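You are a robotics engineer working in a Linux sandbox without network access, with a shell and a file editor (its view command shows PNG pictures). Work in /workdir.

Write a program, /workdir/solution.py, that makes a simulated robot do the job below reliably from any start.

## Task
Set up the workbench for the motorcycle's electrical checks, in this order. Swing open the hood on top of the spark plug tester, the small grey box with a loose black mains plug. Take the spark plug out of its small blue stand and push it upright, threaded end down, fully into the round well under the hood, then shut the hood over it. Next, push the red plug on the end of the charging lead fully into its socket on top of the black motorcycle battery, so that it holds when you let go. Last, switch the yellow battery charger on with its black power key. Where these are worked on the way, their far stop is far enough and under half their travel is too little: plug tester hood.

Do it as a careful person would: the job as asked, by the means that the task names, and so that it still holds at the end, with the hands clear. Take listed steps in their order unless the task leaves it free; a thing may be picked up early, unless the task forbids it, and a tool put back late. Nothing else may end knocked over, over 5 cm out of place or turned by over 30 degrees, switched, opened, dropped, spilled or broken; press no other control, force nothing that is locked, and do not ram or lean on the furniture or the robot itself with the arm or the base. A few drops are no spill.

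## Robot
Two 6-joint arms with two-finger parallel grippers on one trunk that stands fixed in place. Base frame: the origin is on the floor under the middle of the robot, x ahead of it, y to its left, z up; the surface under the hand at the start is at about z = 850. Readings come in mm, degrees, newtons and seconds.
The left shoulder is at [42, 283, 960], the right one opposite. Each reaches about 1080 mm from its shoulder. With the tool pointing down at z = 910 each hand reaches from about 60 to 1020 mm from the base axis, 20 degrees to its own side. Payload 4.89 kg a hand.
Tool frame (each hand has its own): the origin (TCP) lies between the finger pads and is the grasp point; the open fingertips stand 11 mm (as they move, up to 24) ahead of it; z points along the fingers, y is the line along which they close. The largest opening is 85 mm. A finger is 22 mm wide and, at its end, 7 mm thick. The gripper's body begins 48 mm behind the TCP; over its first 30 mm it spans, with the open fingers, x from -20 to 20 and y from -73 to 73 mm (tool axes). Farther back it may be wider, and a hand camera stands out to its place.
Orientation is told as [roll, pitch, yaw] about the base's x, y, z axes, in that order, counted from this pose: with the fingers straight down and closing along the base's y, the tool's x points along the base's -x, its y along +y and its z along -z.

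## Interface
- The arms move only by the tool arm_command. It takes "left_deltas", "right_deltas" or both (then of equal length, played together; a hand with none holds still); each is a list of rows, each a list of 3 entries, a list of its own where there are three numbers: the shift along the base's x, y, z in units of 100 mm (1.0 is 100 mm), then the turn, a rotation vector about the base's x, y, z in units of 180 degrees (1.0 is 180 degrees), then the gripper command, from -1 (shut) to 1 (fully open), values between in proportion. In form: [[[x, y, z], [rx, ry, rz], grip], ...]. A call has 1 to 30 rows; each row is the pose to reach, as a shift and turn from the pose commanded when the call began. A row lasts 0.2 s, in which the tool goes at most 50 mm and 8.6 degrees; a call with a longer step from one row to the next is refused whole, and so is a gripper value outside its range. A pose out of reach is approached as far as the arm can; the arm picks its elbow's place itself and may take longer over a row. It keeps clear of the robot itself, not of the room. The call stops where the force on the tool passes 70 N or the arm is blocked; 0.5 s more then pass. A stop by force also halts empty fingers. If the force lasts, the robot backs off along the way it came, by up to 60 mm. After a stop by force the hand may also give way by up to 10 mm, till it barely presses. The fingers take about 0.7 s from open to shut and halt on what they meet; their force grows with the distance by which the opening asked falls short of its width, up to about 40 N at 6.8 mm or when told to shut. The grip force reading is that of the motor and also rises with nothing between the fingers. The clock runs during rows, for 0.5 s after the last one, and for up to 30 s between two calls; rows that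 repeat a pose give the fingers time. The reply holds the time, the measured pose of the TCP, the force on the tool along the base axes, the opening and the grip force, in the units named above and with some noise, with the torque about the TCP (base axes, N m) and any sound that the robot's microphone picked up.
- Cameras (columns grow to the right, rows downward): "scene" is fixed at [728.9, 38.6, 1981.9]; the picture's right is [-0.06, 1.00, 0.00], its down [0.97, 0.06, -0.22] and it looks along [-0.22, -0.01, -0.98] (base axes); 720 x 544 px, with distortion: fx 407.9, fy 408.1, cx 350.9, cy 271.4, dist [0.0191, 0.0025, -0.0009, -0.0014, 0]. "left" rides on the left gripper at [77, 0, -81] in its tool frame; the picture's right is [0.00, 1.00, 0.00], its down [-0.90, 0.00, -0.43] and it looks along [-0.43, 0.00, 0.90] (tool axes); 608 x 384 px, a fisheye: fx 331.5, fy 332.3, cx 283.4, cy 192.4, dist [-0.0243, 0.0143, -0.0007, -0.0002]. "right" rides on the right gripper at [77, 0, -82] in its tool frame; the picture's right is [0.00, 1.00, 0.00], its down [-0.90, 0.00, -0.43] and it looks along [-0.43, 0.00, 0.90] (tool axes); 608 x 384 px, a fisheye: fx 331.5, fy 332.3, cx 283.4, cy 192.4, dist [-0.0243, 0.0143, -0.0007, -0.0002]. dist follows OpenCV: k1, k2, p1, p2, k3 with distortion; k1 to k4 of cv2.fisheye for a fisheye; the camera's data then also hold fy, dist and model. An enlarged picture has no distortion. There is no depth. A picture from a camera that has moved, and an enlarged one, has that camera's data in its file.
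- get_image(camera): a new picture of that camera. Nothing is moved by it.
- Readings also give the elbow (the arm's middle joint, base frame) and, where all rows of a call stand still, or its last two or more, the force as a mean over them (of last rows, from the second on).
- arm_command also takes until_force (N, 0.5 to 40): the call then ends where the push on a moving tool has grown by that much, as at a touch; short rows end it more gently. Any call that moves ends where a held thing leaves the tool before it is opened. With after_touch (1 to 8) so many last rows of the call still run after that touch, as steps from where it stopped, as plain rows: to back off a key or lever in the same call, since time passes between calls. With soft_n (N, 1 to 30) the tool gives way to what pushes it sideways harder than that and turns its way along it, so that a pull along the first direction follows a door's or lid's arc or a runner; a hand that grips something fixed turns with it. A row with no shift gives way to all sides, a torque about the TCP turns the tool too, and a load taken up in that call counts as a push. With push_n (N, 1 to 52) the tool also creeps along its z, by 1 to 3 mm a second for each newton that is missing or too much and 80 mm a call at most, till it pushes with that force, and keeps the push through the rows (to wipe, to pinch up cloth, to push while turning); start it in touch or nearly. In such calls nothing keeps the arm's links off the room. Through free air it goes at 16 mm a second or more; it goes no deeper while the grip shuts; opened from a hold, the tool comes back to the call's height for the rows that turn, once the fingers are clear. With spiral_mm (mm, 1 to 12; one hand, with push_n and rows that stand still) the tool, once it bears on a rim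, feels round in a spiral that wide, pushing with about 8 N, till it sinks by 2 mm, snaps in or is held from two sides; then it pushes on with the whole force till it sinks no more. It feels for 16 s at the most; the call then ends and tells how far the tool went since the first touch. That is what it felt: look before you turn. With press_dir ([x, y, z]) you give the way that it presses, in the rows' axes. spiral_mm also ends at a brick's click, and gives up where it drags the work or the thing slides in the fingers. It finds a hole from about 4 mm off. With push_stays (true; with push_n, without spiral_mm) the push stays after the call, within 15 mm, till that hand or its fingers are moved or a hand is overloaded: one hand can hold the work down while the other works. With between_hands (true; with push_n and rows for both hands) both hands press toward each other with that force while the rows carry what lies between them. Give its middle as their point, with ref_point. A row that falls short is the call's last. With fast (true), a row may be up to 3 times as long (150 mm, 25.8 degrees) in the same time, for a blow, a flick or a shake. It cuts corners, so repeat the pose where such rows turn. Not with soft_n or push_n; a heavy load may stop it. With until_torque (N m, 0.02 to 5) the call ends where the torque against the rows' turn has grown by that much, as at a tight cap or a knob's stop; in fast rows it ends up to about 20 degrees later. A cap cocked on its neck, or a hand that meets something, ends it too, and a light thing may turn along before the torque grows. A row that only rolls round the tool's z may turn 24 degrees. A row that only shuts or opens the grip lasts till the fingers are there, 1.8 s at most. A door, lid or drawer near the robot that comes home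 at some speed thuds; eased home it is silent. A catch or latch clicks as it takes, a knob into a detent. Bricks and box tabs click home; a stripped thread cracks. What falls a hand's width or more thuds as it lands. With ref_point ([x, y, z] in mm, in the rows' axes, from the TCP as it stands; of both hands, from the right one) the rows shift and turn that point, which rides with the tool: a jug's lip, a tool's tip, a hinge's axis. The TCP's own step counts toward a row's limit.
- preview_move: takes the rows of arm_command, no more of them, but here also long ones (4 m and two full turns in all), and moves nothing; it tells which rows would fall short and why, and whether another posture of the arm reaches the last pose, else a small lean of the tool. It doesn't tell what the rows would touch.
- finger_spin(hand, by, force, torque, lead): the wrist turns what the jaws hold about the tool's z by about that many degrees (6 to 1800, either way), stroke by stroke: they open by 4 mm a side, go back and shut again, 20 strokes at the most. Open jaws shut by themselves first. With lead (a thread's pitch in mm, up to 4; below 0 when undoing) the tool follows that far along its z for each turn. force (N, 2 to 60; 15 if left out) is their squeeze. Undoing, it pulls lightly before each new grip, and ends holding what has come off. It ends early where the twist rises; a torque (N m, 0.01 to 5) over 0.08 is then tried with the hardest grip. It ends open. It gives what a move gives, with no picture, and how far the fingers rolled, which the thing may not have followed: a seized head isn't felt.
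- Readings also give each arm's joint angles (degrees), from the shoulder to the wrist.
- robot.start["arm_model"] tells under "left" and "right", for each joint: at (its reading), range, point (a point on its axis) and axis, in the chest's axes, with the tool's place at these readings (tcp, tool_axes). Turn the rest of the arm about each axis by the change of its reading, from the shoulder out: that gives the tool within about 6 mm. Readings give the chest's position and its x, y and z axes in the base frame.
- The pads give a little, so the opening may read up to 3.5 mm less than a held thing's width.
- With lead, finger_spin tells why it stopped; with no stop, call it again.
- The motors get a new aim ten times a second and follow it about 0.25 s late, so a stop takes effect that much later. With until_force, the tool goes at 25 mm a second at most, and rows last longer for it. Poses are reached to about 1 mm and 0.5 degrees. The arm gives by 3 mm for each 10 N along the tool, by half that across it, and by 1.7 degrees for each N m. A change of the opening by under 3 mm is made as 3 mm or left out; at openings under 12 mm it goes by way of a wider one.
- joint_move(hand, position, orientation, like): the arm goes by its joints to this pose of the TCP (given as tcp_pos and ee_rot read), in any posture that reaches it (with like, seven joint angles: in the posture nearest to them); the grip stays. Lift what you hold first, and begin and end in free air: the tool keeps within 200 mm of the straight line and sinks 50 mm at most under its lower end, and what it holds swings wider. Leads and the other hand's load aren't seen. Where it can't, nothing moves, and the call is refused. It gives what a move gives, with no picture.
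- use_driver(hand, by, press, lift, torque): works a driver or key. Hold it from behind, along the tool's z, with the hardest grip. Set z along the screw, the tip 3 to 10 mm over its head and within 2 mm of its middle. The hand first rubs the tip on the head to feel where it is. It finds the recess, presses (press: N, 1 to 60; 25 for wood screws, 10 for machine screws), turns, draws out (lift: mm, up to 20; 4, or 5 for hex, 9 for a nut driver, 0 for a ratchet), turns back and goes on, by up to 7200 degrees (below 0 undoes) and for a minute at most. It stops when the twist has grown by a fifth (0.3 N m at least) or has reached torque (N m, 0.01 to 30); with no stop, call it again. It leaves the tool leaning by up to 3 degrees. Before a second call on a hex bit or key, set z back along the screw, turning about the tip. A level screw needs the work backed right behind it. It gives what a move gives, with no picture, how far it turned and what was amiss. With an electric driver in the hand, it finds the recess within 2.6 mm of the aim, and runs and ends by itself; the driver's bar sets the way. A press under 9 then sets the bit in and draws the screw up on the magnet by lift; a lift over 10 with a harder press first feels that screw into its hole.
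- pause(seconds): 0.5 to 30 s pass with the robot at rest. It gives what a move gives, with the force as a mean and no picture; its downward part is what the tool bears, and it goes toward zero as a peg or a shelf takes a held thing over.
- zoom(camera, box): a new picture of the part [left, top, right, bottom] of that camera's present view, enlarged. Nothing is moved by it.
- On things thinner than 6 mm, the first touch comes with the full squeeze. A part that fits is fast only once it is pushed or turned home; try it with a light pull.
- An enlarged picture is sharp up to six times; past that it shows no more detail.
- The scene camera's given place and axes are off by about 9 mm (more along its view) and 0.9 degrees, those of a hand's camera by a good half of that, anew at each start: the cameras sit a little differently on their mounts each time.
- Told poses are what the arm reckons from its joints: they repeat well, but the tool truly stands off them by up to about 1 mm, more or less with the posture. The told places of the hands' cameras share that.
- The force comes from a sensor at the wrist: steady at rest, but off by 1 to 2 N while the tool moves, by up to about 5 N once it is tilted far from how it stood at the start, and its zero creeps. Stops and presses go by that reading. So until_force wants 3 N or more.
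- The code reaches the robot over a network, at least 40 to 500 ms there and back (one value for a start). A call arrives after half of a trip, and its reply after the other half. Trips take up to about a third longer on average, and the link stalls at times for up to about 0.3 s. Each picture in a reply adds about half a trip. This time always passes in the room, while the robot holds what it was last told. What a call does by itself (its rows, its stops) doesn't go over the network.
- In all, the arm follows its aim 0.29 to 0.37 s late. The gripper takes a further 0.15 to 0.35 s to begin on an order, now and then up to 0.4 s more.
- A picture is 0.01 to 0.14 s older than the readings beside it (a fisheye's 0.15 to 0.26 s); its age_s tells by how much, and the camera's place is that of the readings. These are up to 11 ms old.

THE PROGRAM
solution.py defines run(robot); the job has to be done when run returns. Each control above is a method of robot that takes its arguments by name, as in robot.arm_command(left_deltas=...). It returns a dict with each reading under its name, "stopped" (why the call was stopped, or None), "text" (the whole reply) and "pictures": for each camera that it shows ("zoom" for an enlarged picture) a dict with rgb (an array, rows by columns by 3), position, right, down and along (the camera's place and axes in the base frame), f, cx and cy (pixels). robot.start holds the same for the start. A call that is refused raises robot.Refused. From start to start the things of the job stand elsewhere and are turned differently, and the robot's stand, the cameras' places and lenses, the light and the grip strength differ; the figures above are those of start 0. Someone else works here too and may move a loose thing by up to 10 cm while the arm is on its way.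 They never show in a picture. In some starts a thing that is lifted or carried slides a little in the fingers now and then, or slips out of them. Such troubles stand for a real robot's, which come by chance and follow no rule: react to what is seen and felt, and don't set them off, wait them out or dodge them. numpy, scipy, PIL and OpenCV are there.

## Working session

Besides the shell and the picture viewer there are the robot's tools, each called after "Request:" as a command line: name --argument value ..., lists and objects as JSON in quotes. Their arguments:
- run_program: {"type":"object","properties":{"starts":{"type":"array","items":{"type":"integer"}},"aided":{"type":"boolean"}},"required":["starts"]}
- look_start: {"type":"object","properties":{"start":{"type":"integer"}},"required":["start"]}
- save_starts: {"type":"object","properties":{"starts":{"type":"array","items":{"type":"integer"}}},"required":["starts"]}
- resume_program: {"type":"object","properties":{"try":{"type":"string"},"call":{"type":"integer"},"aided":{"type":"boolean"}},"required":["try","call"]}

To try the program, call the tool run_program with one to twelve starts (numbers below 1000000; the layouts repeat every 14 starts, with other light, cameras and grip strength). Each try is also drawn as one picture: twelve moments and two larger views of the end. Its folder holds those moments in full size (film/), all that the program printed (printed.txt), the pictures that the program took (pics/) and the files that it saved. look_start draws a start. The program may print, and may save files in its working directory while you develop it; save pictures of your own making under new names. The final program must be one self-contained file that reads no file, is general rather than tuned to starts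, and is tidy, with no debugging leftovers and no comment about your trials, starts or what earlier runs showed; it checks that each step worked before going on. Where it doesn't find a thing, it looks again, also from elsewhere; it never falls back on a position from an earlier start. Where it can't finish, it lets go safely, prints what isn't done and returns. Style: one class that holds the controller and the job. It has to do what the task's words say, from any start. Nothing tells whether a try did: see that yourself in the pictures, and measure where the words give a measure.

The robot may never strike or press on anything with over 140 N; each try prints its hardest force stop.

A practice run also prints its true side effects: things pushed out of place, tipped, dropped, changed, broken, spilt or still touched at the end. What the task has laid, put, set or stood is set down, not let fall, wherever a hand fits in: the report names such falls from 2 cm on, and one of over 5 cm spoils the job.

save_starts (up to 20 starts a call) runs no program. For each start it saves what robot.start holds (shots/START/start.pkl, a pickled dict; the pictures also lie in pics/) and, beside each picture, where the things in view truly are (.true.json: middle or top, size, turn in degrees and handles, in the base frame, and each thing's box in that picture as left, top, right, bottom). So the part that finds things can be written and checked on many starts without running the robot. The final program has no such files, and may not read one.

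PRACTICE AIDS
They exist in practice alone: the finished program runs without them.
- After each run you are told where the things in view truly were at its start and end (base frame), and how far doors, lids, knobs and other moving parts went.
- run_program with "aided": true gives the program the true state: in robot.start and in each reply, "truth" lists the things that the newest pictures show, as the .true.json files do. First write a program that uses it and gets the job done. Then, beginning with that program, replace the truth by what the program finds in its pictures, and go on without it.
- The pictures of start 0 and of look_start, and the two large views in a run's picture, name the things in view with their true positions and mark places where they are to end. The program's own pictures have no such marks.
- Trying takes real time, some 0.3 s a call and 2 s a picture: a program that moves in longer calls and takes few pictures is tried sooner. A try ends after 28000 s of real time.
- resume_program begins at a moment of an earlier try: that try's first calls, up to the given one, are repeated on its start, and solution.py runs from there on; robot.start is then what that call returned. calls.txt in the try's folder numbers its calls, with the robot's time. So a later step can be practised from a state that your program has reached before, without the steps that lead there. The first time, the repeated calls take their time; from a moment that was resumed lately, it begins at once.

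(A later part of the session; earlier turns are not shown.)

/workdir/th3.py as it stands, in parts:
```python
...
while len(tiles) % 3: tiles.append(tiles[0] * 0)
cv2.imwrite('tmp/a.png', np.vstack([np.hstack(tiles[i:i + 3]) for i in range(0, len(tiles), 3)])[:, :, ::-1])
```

Request:
run_program --starts '[3001,3002,3003,3004,3005,3006,3007,3008,3009,3010,3011,3012]'

```text
start 3001: the program ran to its end; ended at 469 s after 280 calls; force stops 0; side effects: none; picture: runs/042_start3001/film.png
truly, at the start (base frame, mm): plug tester hood middle [385.0, -50.0, 973.0], turned to -0.0 degrees (shut 0.0, open 80.0); spark plug middle [420.0, 193.0, 896.0], turned -90.0 degrees; plug tester well top [400.0, -50.0, 910.0], turned -90.0 degrees; motorcycle battery middle [657.0, 165.0, 921.0], turned 88.0 degrees; charger power key middle [935.0, 108.0, 924.0], slid to -0.0 (shut 0.0, open 2.0); plug test key middle [310.0, -99.0, 911.0], slid to -0.0 (shut 0.0, open 2.0); spark plug tester plug middle [440.0, -200.0, 871.0], turned -90.0 degrees; spark plug tester middle [364.0, -50.0, 889.0], turned -90.0 degrees; spark plug tester cord middle [391.0, -159.0, 868.0]; copper paste tin middle [525.0, 260.0, 863.0], turned -90.0 degrees; bronze bush middle [720.0, 350.0, 890.0], slid to 0.0 (shut 0.0, open 26.0); radiator cap middle [635.0, 330.0, 856.0], turned -90.0 degrees; sponge middle [530.0, -205.0, 866.0]; wire brush middle [625.0, -110.0, 870.0], turned -90.0 degrees; suspension rocker middle [720.0, 350.0, 864.0], turned -90.0 degrees; press ram middle [910.0, 390.0, 1045.0], slid to 0.0 (shut 0.0, open 36.0)
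truly, at the end (base frame, mm): plug tester hood middle [385.0, -50.0, 973.0], turned to -0.0 degrees (shut 0.0, open 80.0); spark plug middle [398.0, -50.0, 951.0], turned -95.0 degrees; plug tester well top [400.0, -51.0, 910.0], turned -90.0 degrees; motorcycle battery middle [657.0, 165.0, 921.0], turned 88.0 degrees; charger power key middle [935.0, 108.0, 924.0], slid to -0.0 (shut 0.0, open 2.0); measuring jug middle [530.0, -570.0, 922.0], turned -90.0 degrees; charging plug middle [658.0, 165.0, 994.0], turned -85.0 degrees; lid middle [540.0, -750.0, 1065.0], turned -180.0 degrees; bronze bush middle [720.0, 350.0, 890.0], slid to 0.0 (shut 0.0, open 26.0); press ram middle [910.0, 390.0, 1045.0], slid to 0.0 (shut 0.0, open 36.0); brake disc middle [570.0, -370.0, 852.0], turned -90.0 degrees; radiator cap middle [635.0, 330.0, 856.0], turned -90.0 degrees; red workshop rag middle [600.0, 554.0, 855.0], its own corners [[470.0, 679.0, 853.0], [472.0, 432.0, 855.0], [729.0, 433.0, 853.0], [730.0, 680.0, 854.0]], 97% lying open; copper paste tin middle [525.0, 260.0, 863.0], turned -90.0 degrees; suspension rocker middle [720.0, 350.0, 864.0], turned -90.0 degrees; press lever middle [986.0, 340.0, 1190.0], turned to 0.0 degrees (shut 0.0, open 114.0)
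truly, parts that move: plug tester hood turns from 0 (shut) to 80 (open) degrees: -0 at the start, -0 to 80 on the way, -0 at the end; charger power key slides from 0 (shut) to 2 (open) mm: -0 at the start, -0 to 1.5 on the way, -0 at the end; plug test key slides from 0 (shut) to 2 (open) mm: -0 at the start, -0 to -0 on the way, -0 at the end; bronze bush slides from 0 (shut) to 26 (open) mm: 0 at the start, 0 to 0 on the way, 0 at the end; press ram slides from 0 (shut) to 36 (open) mm: 0 at the start, 0 to 0 on the way, 0 at the end; press lever turns from 0 (shut) to 114 (open) degrees: 0 at the start, 0 to 0 on the way, 0 at the end; bath timer dial turns from 0 (shut) to 90 (open) degrees: 0 at the start, 0 to 0 on the way, 0 at the end; bath start key slides from 0 (shut) to 2 (open) mm: -0 at the start, -0 to -0 on the way, -0 at the end
The workbench is set up.

start 3002: the program ran to its end; ended at 422 s after 278 calls; force stops 0; side effects: none; picture: runs/042_start3002/film.png
truly, at the start (base frame, mm): plug tester hood middle [385.0, -50.0, 973.0], turned to -0.0 degrees (shut 0.0, open 80.0); spark plug middle [420.0, 193.0, 896.0], turned -90.0 degrees; plug tester well top [400.0, -50.0, 910.0], turned -90.0 degrees; motorcycle battery middle [697.0, 158.0, 921.0], turned -91.0 degrees; charger power key middle [935.0, 108.0, 924.0], slid to -0.0 (shut 0.0, open 2.0); plug test key middle [310.0, -99.0, 911.0], slid to -0.0 (shut 0.0, open 2.0); copper paste tin middle [525.0, 260.0, 863.0], turned -90.0 degrees; spark plug tester middle [364.0, -50.0, 889.0], turned -90.0 degrees; spark plug stand middle [420.0, 170.0, 861.0], turned -90.0 degrees; spark plug tester cord middle [391.0, -159.0, 868.0]; spark plug tester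 plug middle [440.0, -200.0, 871.0], turned -90.0 degrees; radiator cap middle [635.0, 330.0, 856.0], turned -90.0 degrees; spanner middle [580.0, 120.0, 854.0], turned -90.0 degrees; bronze bush middle [720.0, 350.0, 890.0], slid to 0.0 (shut 0.0, open 26.0); sponge middle [530.0, -205.0, 866.0]; suspension rocker middle [720.0, 350.0, 864.0], turned -90.0 degrees
truly, at the end (base frame, mm): plug tester hood middle [386.0, -50.0, 973.0], turned to 0.3 degrees (shut 0.0, open 80.0); spark plug middle [399.0, -50.0, 951.0], turned -79.0 degrees; plug tester well top [400.0, -50.0, 910.0], turned -90.0 degrees; motorcycle battery middle [697.0, 158.0, 921.0], turned -91.0 degrees; charger power key middle [935.0, 108.0, 924.0], slid to -0.0 (shut 0.0, open 2.0); measuring jug middle [530.0, -570.0, 922.0], turned -90.0 degrees; lid middle [540.0, -750.0, 1065.0], turned -180.0 degrees; charging plug middle [697.0, 158.0, 993.0], turned -91.0 degrees; bronze bush middle [720.0, 350.0, 890.0], slid to 0.0 (shut 0.0, open 26.0); brake disc middle [570.0, -370.0, 852.0], turned -90.0 degrees; press ram middle [910.0, 390.0, 1045.0], slid to 0.0 (shut 0.0, open 36.0); radiator cap middle [635.0, 330.0, 856.0], turned -90.0 degrees; red workshop rag middle [600.0, 554.0, 855.0], its own corners [[470.0, 679.0, 853.0], [472.0, 432.0, 855.0], [729.0, 433.0, 853.0], [730.0, 680.0, 854.0]], 97% lying open; copper paste tin middle [525.0, 260.0, 863.0], turned -90.0 degrees; suspension rocker middle [720.0, 350.0, 864.0], turned -90.0 degrees; press lever middle [986.0, 340.0, 1190.0], turned to 0.0 degrees (shut 0.0, open 114.0)
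truly, parts that move: plug tester hood turns from 0 (shut) to 80 (open) degrees: -0 at the start, -0 to 80 on the way, 0.3 at the end; charger power key slides from 0 (shut) to 2 (open) mm: -0 at the start, -0 to 1.5 on the way, -0 at the end; plug test key slides from 0 (shut) to 2 (open) mm: -0 at the start, -0 to -0 on the way, -0 at the end; bronze bush slides from 0 (shut) to 26 (open) mm: 0 at the start, 0 to 0 on the way, 0 at the end; press ram slides from 0 (shut) to 36 (open) mm: 0 at the start, 0 to 0 on the way, 0 at the end; press lever turns from 0 (shut) to 114 (open) degrees: 0 at the start, 0 to 0 on the way, 0 at the end; bath timer dial turns from 0 (shut) to 90 (open) degrees: 0 at the start, 0 to 0 on the way, 0 at the end; bath start key slides from 0 (shut) to 2 (open) mm: -0 at the start, -0 to -0 on the way, -0 at the end
The workbench is set up.

start 3003: the program ran to its end; ended at 537 s after 278 calls; force stops 0; side effects: none; picture: runs/042_start3003/film.png
truly, at the start (base frame, mm): plug tester hood middle [385.0, -50.0, 973.0], turned to -0.0 degrees (shut 0.0, open 80.0); spark plug middle [420.0, 193.0, 896.0], turned -90.0 degrees; plug tester well top [400.0, -50.0, 910.0], turned -90.0 degrees; motorcycle battery middle [714.0, 168.0, 921.0], turned 89.0 degrees; charger power key middle [935.0, 108.0, 924.0], slid to -0.0 (shut 0.0, open 2.0); plug test key middle [310.0, -99.0, 911.0], slid to -0.0 (shut 0.0, open 2.0); spark plug tester middle [364.0, -50.0, 889.0], turned -90.0 degrees; spark plug tester plug middle [440.0, -200.0, 871.0], turned -90.0 degrees; spark plug tester cord middle [391.0, -159.0, 868.0]; spark plug stand middle [420.0, 170.0, 861.0], turned -90.0 degrees; sponge middle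 [530.0, -205.0, 866.0]; copper paste tin middle [525.0, 260.0, 863.0], turned -90.0 degrees
truly, at the end (base frame, mm): plug tester hood middle [385.0, -50.0, 973.0], turned to -0.0 degrees (shut 0.0, open 80.0); spark plug middle [398.0, -50.0, 951.0], turned -78.0 degrees; plug tester well top [400.0, -50.0, 910.0], turned -90.0 degrees; motorcycle battery middle [714.0, 168.0, 921.0], turned 89.0 degrees; charger power key middle [935.0, 108.0, 924.0], slid to -0.0 (shut 0.0, open 2.0); measuring jug middle [530.0, -570.0, 922.0], turned -90.0 degrees; lid middle [540.0, -750.0, 1065.0], turned -180.0 degrees; charging plug middle [714.0, 168.0, 993.0], turned -90.0 degrees; bronze bush middle [720.0, 350.0, 890.0], slid to 0.0 (shut 0.0, open 26.0); brake disc middle [570.0, -370.0, 852.0], turned -90.0 degrees; press ram middle [910.0, 390.0, 1045.0], slid to 0.0 (shut 0.0, open 36.0); radiator cap middle [635.0, 330.0, 856.0], turned -90.0 degrees; red workshop rag middle [600.0, 554.0, 855.0], its own corners [[470.0, 679.0, 853.0], [472.0, 432.0, 855.0], [729.0, 433.0, 853.0], [730.0, 680.0, 854.0]], 97% lying open; copper paste tin middle [525.0, 260.0, 863.0], turned -90.0 degrees; suspension rocker middle [720.0, 350.0, 864.0], turned -90.0 degrees; press lever middle [986.0, 340.0, 1190.0], turned to 0.0 degrees (shut 0.0, open 114.0)
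truly, parts that move: plug tester hood turns from 0 (shut) to 80 (open) degrees: -0 at the start, -0 to 80 on the way, -0 at the end; charger power key slides from 0 (shut) to 2 (open) mm: -0 at the start, -0 to 1.5 on the way, -0 at the end; plug test key slides from 0 (shut) to 2 (open) mm: -0 at the start, -0 to -0 on the way, -0 at the end; bronze bush slides from 0 (shut) to 26 (open) mm: 0 at the start, 0 to 0 on the way, 0 at the end; press ram slides from 0 (shut) to 36 (open) mm: 0 at the start, 0 to 0 on the way, 0 at the end; press lever turns from 0 (shut) to 114 (open) degrees: 0 at the start, 0 to 0 on the way, 0 at the end; bath timer dial turns from 0 (shut) to 90 (open) degrees: 0 at the start, 0 to 0 on the way, 0 at the end; bath start key slides from 0 (shut) to 2 (open) mm: -0 at the start, -0 to -0 on the way, -0 at the end
The workbench is set up.

start 3004: the program ran to its end; ended at 444 s after 278 calls; force stops 0; side effects: none; picture: runs/042_start3004/film.png
truly, at the start (base frame, mm): plug tester hood middle [385.0, 0.0, 973.0], turned to -0.0 degrees (shut 0.0, open 80.0); spark plug middle [420.0, 242.0, 896.0], turned -90.0 degrees; motorcycle battery middle [681.0, 233.0, 921.0], turned -103.0 degrees; charger power key middle [935.0, 158.0, 924.0], slid to -0.0 (shut 0.0, open 2.0); plug test key middle [310.0, -49.0, 911.0], slid to -0.0 (shut 0.0, open 2.0); spark plug tester middle [364.0, 0.0, 889.0], turned -90.0 degrees; spark plug tester cord middle [391.0, -109.0, 868.0]; spark plug tester plug middle [440.0, -150.0, 871.0], turned -90.0 degrees; sponge middle [530.0, -155.0, 866.0]; spark plug stand middle [420.0, 220.0, 861.0], turned -90.0 degrees; wire brush middle [625.0, -60.0, 870.0],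 turned -90.0 degrees
truly, at the end (base frame, mm): plug tester hood middle [385.0, 0.0, 973.0], turned to -0.0 degrees (shut 0.0, open 80.0); spark plug middle [398.0, 1.0, 951.0], turned -93.0 degrees; plug tester well top [400.0, 0.0, 910.0], turned -90.0 degrees; motorcycle battery middle [681.0, 233.0, 921.0], turned -103.0 degrees; charger power key middle [935.0, 158.0, 924.0], slid to -0.0 (shut 0.0, open 2.0); lid middle [540.0, -700.0, 1065.0], turned 180.0 degrees; charging plug middle [681.0, 233.0, 993.0], turned -90.0 degrees; measuring jug middle [530.0, -520.0, 922.0], turned -90.0 degrees; bronze bush middle [720.0, 400.0, 890.0], slid to 0.0 (shut 0.0, open 26.0); press ram middle [910.0, 440.0, 1045.0], slid to 0.0 (shut 0.0, open 36.0); radiator cap middle [635.0, 380.0, 856.0], turned -90.0 degrees; copper paste tin middle [525.0, 310.0, 863.0], turned -90.0 degrees; brake disc middle [570.0, -320.0, 852.0], turned -90.0 degrees; motor oil bottle middle [540.0, -700.0, 961.0], turned 180.0 degrees; M10 hex bolt middle [670.0, -514.0, 858.0], turned -10.0 degrees; suspension rocker middle [720.0, 400.0, 864.0], turned -90.0 degrees
truly, parts that move: plug tester hood turns from 0 (shut) to 80 (open) degrees: -0 at the start, -0 to 80 on the way, -0 at the end; charger power key slides from 0 (shut) to 2 (open) mm: -0 at the start, -0 to 1.4 on the way, -0 at the end; plug test key slides from 0 (shut) to 2 (open) mm: -0 at the start, -0 to -0 on the way, -0 at the end; bronze bush slides from 0 (shut) to 26 (open) mm: 0 at the start, 0 to 0 on the way, 0 at the end; press ram slides from 0 (shut) to 36 (open) mm: 0 at the start, 0 to 0 on the way, 0 at the end; press lever turns from 0 (shut) to 114 (open) degrees: 0 at the start, 0 to 0 on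 the way, 0 at the end; bath timer dial turns from 0 (shut) to 90 (open) degrees: 0 at the start, 0 to 0 on the way, 0 at the end; bath start key slides from 0 (shut) to 2 (open) mm: -0 at the start, -0 to -0 on the way, -0 at the end
The workbench is set up.

start 3005: the program ran to its end; ended at 427 s after 282 calls; force stops 0; side effects: none; picture: runs/042_start3005/film.png
truly, at the start (base frame, mm): plug tester hood middle [385.0, -50.0, 973.0], turned to -0.0 degrees (shut 0.0, open 80.0); spark plug middle [420.0, 192.0, 896.0], turned -90.0 degrees; plug tester well top [400.0, -50.0, 910.0], turned -90.0 degrees; motorcycle battery middle [717.0, 190.0, 921.0], turned 93.0 degrees; charger power key middle [935.0, 108.0, 924.0], slid to -0.0 (shut 0.0, open 2.0); plug test key middle [310.0, -99.0, 911.0], slid to -0.0 (shut 0.0, open 2.0); spark plug tester middle [364.0, -50.0, 889.0], turned -90.0 degrees; spark plug tester plug middle [440.0, -200.0, 871.0], turned -90.0 degrees; spark plug tester cord middle [391.0, -159.0, 868.0]; spark plug stand middle [420.0, 170.0, 861.0], turned -90.0 degrees; copper paste tin middle [525.0, 260.0, 863.0], turned -90.0 degrees
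truly, at the end (base frame, mm): plug tester hood middle [386.0, -50.0, 973.0], turned to -0.0 degrees (shut 0.0, open 80.0); spark plug middle [399.0, -51.0, 951.0], turned -91.0 degrees; plug tester well top [400.0, -50.0, 910.0], turned -90.0 degrees; motorcycle battery middle [717.0, 190.0, 921.0], turned 93.0 degrees; charger power key middle [935.0, 108.0, 924.0], slid to -0.0 (shut 0.0, open 2.0); measuring jug middle [530.0, -570.0, 922.0], turned -90.0 degrees; lid middle [540.0, -750.0, 1065.0], turned 180.0 degrees; charging plug middle [717.0, 190.0, 993.0], turned -90.0 degrees; bronze bush middle [720.0, 350.0, 890.0], slid to 0.0 (shut 0.0, open 26.0); brake disc middle [570.0, -370.0, 852.0], turned -90.0 degrees; press ram middle [910.0, 390.0, 1045.0], slid to 0.0 (shut 0.0, open 36.0); radiator cap middle [635.0, 330.0, 856.0], turned -90.0 degrees; red workshop rag middle [600.0, 554.0, 855.0], its own corners [[470.0, 679.0, 853.0], [472.0, 432.0, 855.0], [729.0, 432.0, 853.0], [730.0, 680.0, 854.0]], 97% lying open; copper paste tin middle [525.0, 260.0, 863.0], turned -90.0 degrees; suspension rocker middle [720.0, 350.0, 864.0], turned -90.0 degrees; M10 hex bolt middle [670.0, -564.0, 858.0], turned -10.0 degrees
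truly, parts that move: plug tester hood turns from 0 (shut) to 80 (open) degrees: -0 at the start, -0 to 80 on the way, -0 at the end; charger power key slides from 0 (shut) to 2 (open) mm: -0 at the start, -0 to 1.5 on the way, -0 at the end; plug test key slides from 0 (shut) to 2 (open) mm: -0 at the start, -0 to -0 on the way, -0 at the end; bronze bush slides from 0 (shut) to 26 (open) mm: 0 at the start, 0 to 0 on the way, 0 at the end; press ram slides from 0 (shut) to 36 (open) mm: 0 at the start, 0 to 0 on the way, 0 at the end; press lever turns from 0 (shut) to 114 (open) degrees: 0 at the start, 0 to 0 on the way, 0 at the end; bath timer dial turns from 0 (shut) to 90 (open) degrees: 0 at the start, 0 to 0 on the way, 0 at the end; bath start key slides from 0 (shut) to 2 (open) mm: -0 at the start, -0 to -0 on the way, -0 at the end
The workbench is set up.

start 3006: the program ran to its end; ended at 414 s after 274 calls; force stops 0; side effects: none; picture: runs/042_start3006/film.png
truly, at the start (base frame, mm): plug tester hood middle [385.0, 0.0, 973.0], turned to -0.0 degrees (shut 0.0, open 80.0); spark plug middle [420.0, 243.0, 896.0], turned -90.0 degrees; plug tester well top [400.0, 0.0, 910.0], turned -90.0 degrees; motorcycle battery middle [678.0, 227.0, 921.0], turned -104.0 degrees; charger power key middle [935.0, 158.0, 924.0], slid to -0.0 (shut 0.0, open 2.0); copper paste tin middle [525.0, 310.0, 863.0], turned -90.0 degrees; plug test key middle [310.0, -49.0, 911.0], slid to -0.0 (shut 0.0, open 2.0); spark plug stand middle [420.0, 220.0, 861.0], turned -90.0 degrees; radiator cap middle [635.0, 380.0, 856.0], turned -90.0 degrees; spanner middle [580.0, 170.0, 854.0], turned -90.0 degrees; spark plug tester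 middle [364.0, 0.0, 889.0], turned -90.0 degrees; spark plug tester plug middle [440.0, -150.0, 871.0], turned -90.0 degrees; bronze bush middle [720.0, 400.0, 890.0], slid to 0.0 (shut 0.0, open 26.0); spark plug tester cord middle [391.0, -109.0, 868.0]; suspension rocker middle [720.0, 400.0, 864.0], turned -90.0 degrees; sponge middle [530.0, -155.0, 866.0]
truly, at the end (base frame, mm): plug tester hood middle [385.0, 0.0, 973.0], turned to -0.0 degrees (shut 0.0, open 80.0); spark plug middle [398.0, 0.0, 951.0], turned -98.0 degrees; plug tester well top [400.0, 0.0, 910.0], turned -90.0 degrees; motorcycle battery middle [678.0, 227.0, 921.0], turned -104.0 degrees; charger power key middle [935.0, 158.0, 924.0], slid to -0.0 (shut 0.0, open 2.0); lid middle [540.0, -700.0, 1065.0], turned -180.0 degrees; charging plug middle [679.0, 227.0, 993.0], turned -87.0 degrees; measuring jug middle [530.0, -520.0, 922.0], turned -90.0 degrees; bronze bush middle [720.0, 400.0, 890.0], slid to 0.0 (shut 0.0, open 26.0); press ram middle [910.0, 440.0, 1045.0], slid to 0.0 (shut 0.0, open 36.0); radiator cap middle [635.0, 380.0, 856.0], turned -90.0 degrees; copper paste tin middle [525.0, 310.0, 863.0], turned -90.0 degrees; brake disc middle [570.0, -320.0, 852.0], turned -90.0 degrees; motor oil bottle middle [540.0, -700.0, 961.0], turned -180.0 degrees; M10 hex bolt middle [670.0, -513.0, 858.0], turned -10.0 degrees; suspension rocker middle [720.0, 400.0, 864.0], turned -90.0 degrees
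truly, parts that move: plug tester hood turns from 0 (shut) to 80 (open) degrees: -0 at the start, -0 to 80 on the way, -0 at the end; charger power key slides from 0 (shut) to 2 (open) mm: -0 at the start, -0 to 1.4 on the way, -0 at the end; plug test key slides from 0 (shut) to 2 (open) mm: -0 at the start, -0 to -0 on the way, -0 at the end; bronze bush slides from 0 (shut) to 26 (open) mm: 0 at the start, 0 to 0 on the way, 0 at the end; press ram slides from 0 (shut) to 36 (open) mm: 0 at the start, 0 to 0 on the way, 0 at the end; press lever turns from 0 (shut) to 114 (open) degrees: 0 at the start, 0 to 0 on the way, 0 at the end; bath timer dial turns from 0 (shut) to 90 (open) degrees: 0 at the start, 0 to 0 on the way, 0 at the end; bath start key slides from 0 (shut) to 2 (open) mm: -0 at the start, -0 to -0 on the way, -0 at the end
The workbench is set up.

start 3007: the program ran to its end; ended at 435 s after 278 calls; force stops 0; side effects: none; picture: runs/042_start3007/film.png
truly, at the start (base frame, mm): plug tester hood middle [385.0, -50.0, 973.0], turned to -0.0 degrees (shut 0.0, open 80.0); spark plug middle [420.0, 193.0, 896.0], turned -90.0 degrees; motorcycle battery middle [685.0, 150.0, 921.0], turned -178.0 degrees; charger power key middle [935.0, 108.0, 924.0], slid to -0.0 (shut 0.0, open 2.0); plug test key middle [310.0, -99.0, 911.0], slid to -0.0 (shut 0.0, open 2.0); spark plug tester middle [364.0, -50.0, 889.0], turned -90.0 degrees; spark plug tester cord middle [391.0, -159.0, 868.0]; spark plug tester plug middle [440.0, -200.0, 871.0], turned -90.0 degrees; spark plug stand middle [420.0, 170.0, 861.0], turned -90.0 degrees; sponge middle [530.0, -205.0, 866.0]
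truly, at the end (base frame, mm): plug tester hood middle [385.0, -50.0, 973.0], turned to -0.0 degrees (shut 0.0, open 80.0); spark plug middle [398.0, -51.0, 951.0], turned -93.0 degrees; plug tester well top [400.0, -50.0, 910.0], turned -90.0 degrees; motorcycle battery middle [685.0, 150.0, 921.0], turned -178.0 degrees; charger power key middle [935.0, 108.0, 924.0], slid to -0.0 (shut 0.0, open 2.0); measuring jug middle [530.0, -570.0, 922.0], turned -90.0 degrees; lid middle [540.0, -750.0, 1065.0], turned -180.0 degrees; charging plug middle [684.0, 150.0, 993.0], turned -91.0 degrees; bronze bush middle [720.0, 350.0, 890.0], slid to 0.0 (shut 0.0, open 26.0); brake disc middle [570.0, -370.0, 852.0], turned -90.0 degrees; press ram middle [910.0, 390.0, 1045.0], slid to 0.0 (shut 0.0, open 36.0); radiator cap middle [635.0, 330.0, 856.0], turned -90.0 degrees; red workshop rag middle [600.0, 554.0, 855.0], its own corners [[470.0, 679.0, 853.0], [472.0, 432.0, 855.0], [729.0, 433.0, 853.0], [730.0, 680.0, 854.0]], 97% lying open; copper paste tin middle [525.0, 260.0, 863.0], turned -90.0 degrees; suspension rocker middle [720.0, 350.0, 864.0], turned -90.0 degrees; M10 hex bolt middle [670.0, -563.0, 858.0], turned -10.0 degrees
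truly, parts that move: plug tester hood turns from 0 (shut) to 80 (open) degrees: -0 at the start, -0 to 80 on the way, -0 at the end; charger power key slides from 0 (shut) to 2 (open) mm: -0 at the start, -0 to 1.5 on the way, -0 at the end; plug test key slides from 0 (shut) to 2 (open) mm: -0 at the start, -0 to -0 on the way, -0 at the end; bronze bush slides from 0 (shut) to 26 (open) mm: 0 at the start, 0 to 0 on the way, 0 at the end; press ram slides from 0 (shut) to 36 (open) mm: 0 at the start, 0 to 0 on the way, 0 at the end; press lever turns from 0 (shut) to 114 (open) degrees: 0 at the start, 0 to 0 on the way, 0 at the end; bath timer dial turns from 0 (shut) to 90 (open) degrees: 0 at the start, 0 to 0 on the way, 0 at the end; bath start key slides from 0 (shut) to 2 (open) mm: -0 at the start, -0 to -0 on the way, -0 at the end
The workbench is set up.

start 3008: the program ran to its end; ended at 496 s after 284 calls; force stops 0; side effects: none; picture: runs/042_start3008/film.png
truly, at the start (base frame, mm): plug tester hood middle [385.0, -50.0, 973.0], turned to -0.0 degrees (shut 0.0, open 80.0); spark plug middle [420.0, 193.0, 896.0], turned -90.0 degrees; plug tester well top [400.0, -50.0, 910.0], turned -90.0 degrees; motorcycle battery middle [665.0, 126.0, 921.0], turned 88.0 degrees; charger power key middle [935.0, 108.0, 924.0], slid to -0.0 (shut 0.0, open 2.0); copper paste tin middle [525.0, 260.0, 863.0], turned -90.0 degrees; spark plug stand middle [420.0, 170.0, 861.0], turned -90.0 degrees; radiator cap middle [635.0, 330.0, 856.0], turned -90.0 degrees; plug test key middle [310.0, -99.0, 911.0], slid to -0.0 (shut 0.0, open 2.0); spanner middle [580.0, 120.0, 854.0], turned -90.0 degrees; bronze bush middle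 [720.0, 350.0, 890.0], slid to 0.0 (shut 0.0, open 26.0); suspension rocker middle [720.0, 350.0, 864.0], turned -90.0 degrees; spark plug tester middle [364.0, -50.0, 889.0], turned -90.0 degrees; spark plug tester plug middle [440.0, -200.0, 871.0], turned -90.0 degrees; spark plug tester cord middle [391.0, -159.0, 868.0]
truly, at the end (base frame, mm): plug tester hood middle [385.0, -50.0, 973.0], turned to -0.0 degrees (shut 0.0, open 80.0); spark plug middle [399.0, -51.0, 951.0], turned -89.0 degrees; plug tester well top [400.0, -50.0, 910.0], turned -90.0 degrees; motorcycle battery middle [665.0, 126.0, 921.0], turned 87.0 degrees; charger power key middle [935.0, 108.0, 924.0], slid to -0.0 (shut 0.0, open 2.0); measuring jug middle [530.0, -570.0, 922.0], turned -90.0 degrees; lid middle [540.0, -750.0, 1065.0], turned -180.0 degrees; bronze bush middle [720.0, 350.0, 890.0], slid to 0.0 (shut 0.0, open 26.0); charging plug middle [666.0, 126.0, 993.0], turned -90.0 degrees; brake disc middle [570.0, -370.0, 852.0], turned -90.0 degrees; press ram middle [910.0, 390.0, 1045.0], slid to 0.0 (shut 0.0, open 36.0); radiator cap middle [635.0, 330.0, 856.0], turned -90.0 degrees; red workshop rag middle [600.0, 554.0, 855.0], its own corners [[470.0, 679.0, 853.0], [472.0, 432.0, 855.0], [729.0, 433.0, 853.0], [730.0, 680.0, 854.0]], 97% lying open; copper paste tin middle [525.0, 260.0, 863.0], turned -90.0 degrees; suspension rocker middle [720.0, 350.0, 864.0], turned -90.0 degrees; M10 hex bolt middle [670.0, -563.0, 858.0], turned -10.0 degrees
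truly, parts that move: plug tester hood turns from 0 (shut) to 80 (open) degrees: -0 at the start, -0 to 80 on the way, -0 at the end; charger power key slides from 0 (shut) to 2 (open) mm: -0 at the start, -0 to 1.5 on the way, -0 at the end; plug test key slides from 0 (shut) to 2 (open) mm: -0 at the start, -0 to -0 on the way, -0 at the end; bronze bush slides from 0 (shut) to 26 (open) mm: 0 at the start, 0 to 0 on the way, 0 at the end; press ram slides from 0 (shut) to 36 (open) mm: 0 at the start, 0 to 0 on the way, 0 at the end; press lever turns from 0 (shut) to 114 (open) degrees: 0 at the start, 0 to 0 on the way, 0 at the end; bath timer dial turns from 0 (shut) to 90 (open) degrees: 0 at the start, 0 to 0 on the way, 0 at the end; bath start key slides from 0 (shut) to 2 (open) mm: -0 at the start, -0 to -0 on the way, -0 at the end
The workbench is set up.

start 3009: the program ran to its end; ended at 448 s after 274 calls; force stops 0; side effects: none; picture: runs/042_start3009/film.png
truly, at the start (base frame, mm): plug tester hood middle [385.0, -50.0, 973.0], turned to -0.0 degrees (shut 0.0, open 80.0); spark plug middle [420.0, 192.0, 896.0], turned -90.0 degrees; plug tester well top [400.0, -50.0, 910.0], turned -90.0 degrees; motorcycle battery middle [673.0, 193.0, 921.0], turned 86.0 degrees; charger power key middle [935.0, 108.0, 924.0], slid to -0.0 (shut 0.0, open 2.0); copper paste tin middle [525.0, 260.0, 863.0], turned -90.0 degrees; plug test key middle [310.0, -99.0, 911.0], slid to -0.0 (shut 0.0, open 2.0); spark plug stand middle [420.0, 170.0, 861.0], turned -90.0 degrees; spark plug tester middle [364.0, -50.0, 889.0], turned -90.0 degrees; radiator cap middle [635.0, 330.0, 856.0], turned -90.0 degrees; spanner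 middle [580.0, 120.0, 854.0], turned -90.0 degrees; bronze bush middle [720.0, 350.0, 890.0], slid to 0.0 (shut 0.0, open 26.0); spark plug tester cord middle [391.0, -159.0, 868.0]; spark plug tester plug middle [440.0, -200.0, 871.0], turned -90.0 degrees; suspension rocker middle [720.0, 350.0, 864.0], turned -90.0 degrees; sponge middle [530.0, -205.0, 866.0]
truly, at the end (base frame, mm): plug tester hood middle [386.0, -50.0, 973.0], turned to 0.2 degrees (shut 0.0, open 80.0); spark plug middle [400.0, -49.0, 951.0], turned -91.0 degrees; plug tester well top [400.0, -50.0, 910.0], turned -90.0 degrees; motorcycle battery middle [673.0, 193.0, 921.0], turned 86.0 degrees; charger power key middle [935.0, 108.0, 924.0], slid to -0.0 (shut 0.0, open 2.0); charging plug middle [673.0, 193.0, 993.0], turned -90.0 degrees; measuring jug middle [530.0, -570.0, 922.0], turned -90.0 degrees; lid middle [540.0, -750.0, 1065.0], turned 180.0 degrees; bronze bush middle [720.0, 350.0, 890.0], slid to 0.0 (shut 0.0, open 26.0); brake disc middle [570.0, -370.0, 852.0], turned -90.0 degrees; press ram middle [910.0, 390.0, 1045.0], slid to 0.0 (shut 0.0, open 36.0); radiator cap middle [635.0, 330.0, 856.0], turned -90.0 degrees; red workshop rag middle [600.0, 554.0, 855.0], its own corners [[470.0, 679.0, 853.0], [472.0, 432.0, 855.0], [729.0, 432.0, 853.0], [730.0, 680.0, 854.0]], 97% lying open; copper paste tin middle [525.0, 260.0, 863.0], turned -90.0 degrees; suspension rocker middle [720.0, 350.0, 864.0], turned -90.0 degrees; press lever middle [986.0, 340.0, 1190.0], turned to 0.0 degrees (shut 0.0, open 114.0)
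truly, parts that move: plug tester hood turns from 0 (shut) to 80 (open) degrees: -0 at the start, -0 to 80 on the way, 0.2 at the end; charger power key slides from 0 (shut) to 2 (open) mm: -0 at the start, -0 to 1.5 on the way, -0 at the end; plug test key slides from 0 (shut) to 2 (open) mm: -0 at the start, -0 to -0 on the way, -0 at the end; bronze bush slides from 0 (shut) to 26 (open) mm: 0 at the start, 0 to 0 on the way, 0 at the end; press ram slides from 0 (shut) to 36 (open) mm: 0 at the start, 0 to 0 on the way, 0 at the end; press lever turns from 0 (shut) to 114 (open) degrees: 0 at the start, 0 to 0 on the way, 0 at the end; bath timer dial turns from 0 (shut) to 90 (open) degrees: 0 at the start, 0 to 0 on the way, 0 at the end; bath start key slides from 0 (shut) to 2 (open) mm: -0 at the start, -0 to -0 on the way, -0 at the end
The workbench is set up.

start 3010: the program ran to its end; ended at 481 s after 277 calls; force stops 0; side effects: none; picture: runs/042_start3010/film.png
truly, at the start (base frame, mm): plug tester hood middle [385.0, -50.0, 973.0], turned to -0.0 degrees (shut 0.0, open 80.0); spark plug middle [420.0, 193.0, 896.0], turned -90.0 degrees; plug tester well top [400.0, -50.0, 910.0], turned -90.0 degrees; motorcycle battery middle [682.0, 155.0, 921.0], turned -85.0 degrees; charger power key middle [935.0, 108.0, 924.0], slid to -0.0 (shut 0.0, open 2.0); plug test key middle [310.0, -99.0, 911.0], slid to -0.0 (shut 0.0, open 2.0); spark plug stand middle [420.0, 170.0, 861.0], turned -90.0 degrees; spark plug tester middle [364.0, -50.0, 889.0], turned -90.0 degrees; copper paste tin middle [525.0, 260.0, 863.0], turned -90.0 degrees; spark plug tester cord middle [391.0, -159.0, 868.0]; spark plug tester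 plug middle [440.0, -200.0, 871.0], turned -90.0 degrees; spanner middle [580.0, 120.0, 854.0], turned -90.0 degrees
truly, at the end (base frame, mm): plug tester hood middle [385.0, -50.0, 973.0], turned to -0.0 degrees (shut 0.0, open 80.0); spark plug middle [398.0, -49.0, 951.0], turned -92.0 degrees; plug tester well top [400.0, -50.0, 910.0], turned -90.0 degrees; motorcycle battery middle [682.0, 155.0, 921.0], turned -85.0 degrees; charger power key middle [935.0, 108.0, 924.0], slid to -0.0 (shut 0.0, open 2.0); measuring jug middle [530.0, -570.0, 922.0], turned -90.0 degrees; lid middle [540.0, -750.0, 1065.0], turned -180.0 degrees; charging plug middle [682.0, 155.0, 993.0], turned -91.0 degrees; bronze bush middle [720.0, 350.0, 890.0], slid to 0.0 (shut 0.0, open 26.0); brake disc middle [570.0, -370.0, 852.0], turned -90.0 degrees; press ram middle [910.0, 390.0, 1045.0], slid to 0.0 (shut 0.0, open 36.0); radiator cap middle [635.0, 330.0, 856.0], turned -90.0 degrees; red workshop rag middle [600.0, 554.0, 855.0], its own corners [[470.0, 679.0, 853.0], [472.0, 432.0, 855.0], [729.0, 433.0, 853.0], [730.0, 680.0, 854.0]], 97% lying open; copper paste tin middle [525.0, 260.0, 863.0], turned -90.0 degrees; suspension rocker middle [720.0, 350.0, 864.0], turned -90.0 degrees; M10 hex bolt middle [670.0, -563.0, 858.0], turned -10.0 degrees
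truly, parts that move: plug tester hood turns from 0 (shut) to 80 (open) degrees: -0 at the start, -0 to 80 on the way, -0 at the end; charger power key slides from 0 (shut) to 2 (open) mm: -0 at the start, -0 to 1.5 on the way, -0 at the end; plug test key slides from 0 (shut) to 2 (open) mm: -0 at the start, -0 to -0 on the way, -0 at the end; bronze bush slides from 0 (shut) to 26 (open) mm: 0 at the start, 0 to 0 on the way, 0 at the end; press ram slides from 0 (shut) to 36 (open) mm: 0 at the start, 0 to 0 on the way, 0 at the end; press lever turns from 0 (shut) to 114 (open) degrees: 0 at the start, 0 to 0 on the way, 0 at the end; bath timer dial turns from 0 (shut) to 90 (open) degrees: 0 at the start, 0 to 0 on the way, 0 at the end; bath start key slides from 0 (shut) to 2 (open) mm: -0 at the start, -0 to -0 on the way, -0 at the end
The workbench is set up.

start 3011: the program ran to its end; ended at 551 s after 282 calls; force stops 0; side effects: none; picture: runs/042_start3011/film.png
truly, at the start (base frame, mm): plug tester hood middle [385.0, -50.0, 973.0], turned to -0.0 degrees (shut 0.0, open 80.0); spark plug middle [420.0, 193.0, 896.0], turned -90.0 degrees; motorcycle battery middle [684.0, 176.0, 921.0], turned 89.0 degrees; charger power key middle [935.0, 108.0, 924.0], slid to -0.0 (shut 0.0, open 2.0); plug test key middle [310.0, -99.0, 911.0], slid to -0.0 (shut 0.0, open 2.0); spark plug tester middle [364.0, -50.0, 889.0], turned -90.0 degrees; spark plug tester cord middle [391.0, -159.0, 868.0]; spark plug tester plug middle [440.0, -200.0, 871.0], turned -90.0 degrees; spark plug stand middle [420.0, 170.0, 861.0], turned -90.0 degrees
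truly, at the end (base frame, mm): plug tester hood middle [386.0, -50.0, 973.0], turned to 0.3 degrees (shut 0.0, open 80.0); spark plug middle [401.0, -50.0, 951.0], turned -89.0 degrees; plug tester well top [401.0, -50.0, 910.0], turned -90.0 degrees; motorcycle battery middle [684.0, 176.0, 921.0], turned 89.0 degrees; charger power key middle [935.0, 108.0, 924.0], slid to -0.0 (shut 0.0, open 2.0); measuring jug middle [530.0, -570.0, 922.0], turned -90.0 degrees; lid middle [540.0, -750.0, 1065.0], turned -180.0 degrees; charging plug middle [685.0, 176.0, 993.0], turned -90.0 degrees; bronze bush middle [720.0, 350.0, 890.0], slid to 0.0 (shut 0.0, open 26.0); press ram middle [910.0, 390.0, 1045.0], slid to 0.0 (shut 0.0, open 36.0); brake disc middle [570.0, -370.0, 852.0], turned -90.0 degrees; radiator cap middle [635.0, 330.0, 856.0], turned -90.0 degrees; red workshop rag middle [600.0, 554.0, 855.0], its own corners [[470.0, 679.0, 853.0], [472.0, 432.0, 855.0], [729.0, 433.0, 853.0], [730.0, 680.0, 854.0]], 97% lying open; copper paste tin middle [525.0, 260.0, 863.0], turned -90.0 degrees; suspension rocker middle [720.0, 350.0, 864.0], turned -90.0 degrees; press lever middle [986.0, 340.0, 1190.0], turned to 0.0 degrees (shut 0.0, open 114.0)
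truly, parts that move: plug tester hood turns from 0 (shut) to 80 (open) degrees: -0 at the start, -0 to 80 on the way, 0.3 at the end; charger power key slides from 0 (shut) to 2 (open) mm: -0 at the start, -0 to 1.5 on the way, -0 at the end; plug test key slides from 0 (shut) to 2 (open) mm: -0 at the start, -0 to -0 on the way, -0 at the end; bronze bush slides from 0 (shut) to 26 (open) mm: 0 at the start, 0 to 0 on the way, 0 at the end; press ram slides from 0 (shut) to 36 (open) mm: 0 at the start, 0 to 0 on the way, 0 at the end; press lever turns from 0 (shut) to 114 (open) degrees: 0 at the start, 0 to 0 on the way, 0 at the end; bath timer dial turns from 0 (shut) to 90 (open) degrees: 0 at the start, 0 to 0 on the way, 0 at the end; bath start key slides from 0 (shut) to 2 (open) mm: -0 at the start, -0 to -0 on the way, -0 at the end
The workbench is set up.

start 3012: the program ran to its end; ended at 515 s after 279 calls; force stops 0; side effects: none; picture: runs/042_start3012/film.png
truly, at the start (base frame, mm): plug tester hood middle [385.0, -100.0, 973.0], turned to -0.0 degrees (shut 0.0, open 80.0); spark plug middle [420.0, 142.0, 896.0], turned -90.0 degrees; plug tester well top [400.0, -100.0, 910.0], turned -90.0 degrees; motorcycle battery middle [690.0, 87.0, 921.0], turned -179.0 degrees; charger power key middle [935.0, 58.0, 924.0], slid to -0.0 (shut 0.0, open 2.0); plug test key middle [310.0, -149.0, 911.0], slid to -0.0 (shut 0.0, open 2.0); spark plug tester middle [364.0, -100.0, 889.0], turned -90.0 degrees; spark plug tester plug middle [440.0, -250.0, 871.0], turned -90.0 degrees; spark plug tester cord middle [391.0, -209.0, 868.0]; sponge middle [530.0, -255.0, 866.0]; wire brush middle [625.0, -160.0, 870.0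], turned -90.0 degrees; spark plug stand middle [420.0, 120.0, 861.0], turned -90.0 degrees; copper paste tin middle [525.0, 210.0, 863.0], turned -90.0 degrees; spanner middle [580.0, 70.0, 854.0], turned -90.0 degrees; front sprocket middle [700.0, -120.0, 854.0], turned -90.0 degrees; float bowl middle [700.0, -228.0, 867.0], turned -80.0 degrees
truly, at the end (base frame, mm): plug tester hood middle [385.0, -100.0, 973.0], turned to -0.0 degrees (shut 0.0, open 80.0); spark plug middle [398.0, -99.0, 951.0], turned -93.0 degrees; plug tester well top [400.0, -100.0, 910.0], turned -90.0 degrees; motorcycle battery middle [690.0, 87.0, 921.0], turned -179.0 degrees; charger power key middle [935.0, 58.0, 924.0], slid to -0.0 (shut 0.0, open 2.0); measuring jug middle [530.0, -620.0, 922.0], turned -90.0 degrees; brake disc middle [570.0, -420.0, 852.0], turned -90.0 degrees; red workshop rag middle [600.0, 504.0, 855.0], its own corners [[470.0, 629.0, 853.0], [472.0, 382.0, 855.0], [729.0, 382.0, 853.0], [730.0, 630.0, 854.0]], 97% lying open; press ram middle [910.0, 340.0, 1045.0], slid to 0.0 (shut 0.0, open 36.0); bronze bush middle [720.0, 300.0, 890.0], slid to 0.0 (shut 0.0, open 26.0); lid middle [540.0, -800.0, 1065.0], turned 180.0 degrees; sponge middle [530.0, -255.0, 866.0]; spark plug tester plug middle [440.0, -250.0, 871.0], turned -90.0 degrees; radiator cap middle [635.0, 280.0, 856.0], turned -90.0 degrees; brake pad middle [740.0, -375.0, 855.0], turned -90.0 degrees; charging plug middle [691.0, 87.0, 993.0], turned -90.0 degrees
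truly, parts that move: plug tester hood turns from 0 (shut) to 80 (open) degrees: -0 at the start, -0 to 80 on the way, -0 at the end; charger power key slides from 0 (shut) to 2 (open) mm: -0 at the start, -0 to 1.5 on the way, -0 at the end; plug test key slides from 0 (shut) to 2 (open) mm: -0 at the start, -0 to -0 on the way, -0 at the end; press ram slides from 0 (shut) to 36 (open) mm: 0 at the start, 0 to 0 on the way, 0 at the end; bronze bush slides from 0 (shut) to 26 (open) mm: 0 at the start, 0 to 0 on the way, 0 at the end; bath start key slides from 0 (shut) to 2 (open) mm: -0 at the start, -0 to -0 on the way, -0 at the end; bath timer dial turns from 0 (shut) to 90 (open) degrees: 0 at the start, 0 to 0 on the way, 0 at the end; high tension contact slides from 0 (shut) to 5 (open) mm: -0 at the start, -0 to -0 on the way, -0 at the end
The workbench is set up.
```

```bash
cd /workdir && python - <<'E'
import glob,cv2,numpy as np
rows=[]
for r in sorted(glob.glob('runs/042_*')):
    z=sorted(glob.glob(r+'/pics/*zoom*.png'))
    def fit(f,w=220,h=150):
        im=cv2.imread(f); s=min(w/im.shape[1],h/im.shape[0]); im=cv2.resize(im,None,fx=s,fy=s,interpolation=cv2.INTER_AREA)
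        return cv2.copyMakeBorder(im,0,h-im.shape[0],0,w-im.shape[1],cv2.BORDER_CONSTANT)
    t=np.hstack([fit(z[-8],150),fit(z[-4]),fit(z[-1])]); cv2.putText(t,r[-4:],(2,14),0,.5,(0,255,255),1); rows.append(t)
cv2.imwrite('tmp/a.png',np.vstack([np.hstack(rows[i:i+3]) for i in range(0,12,3)]))
E
```

```text
(no output)
```

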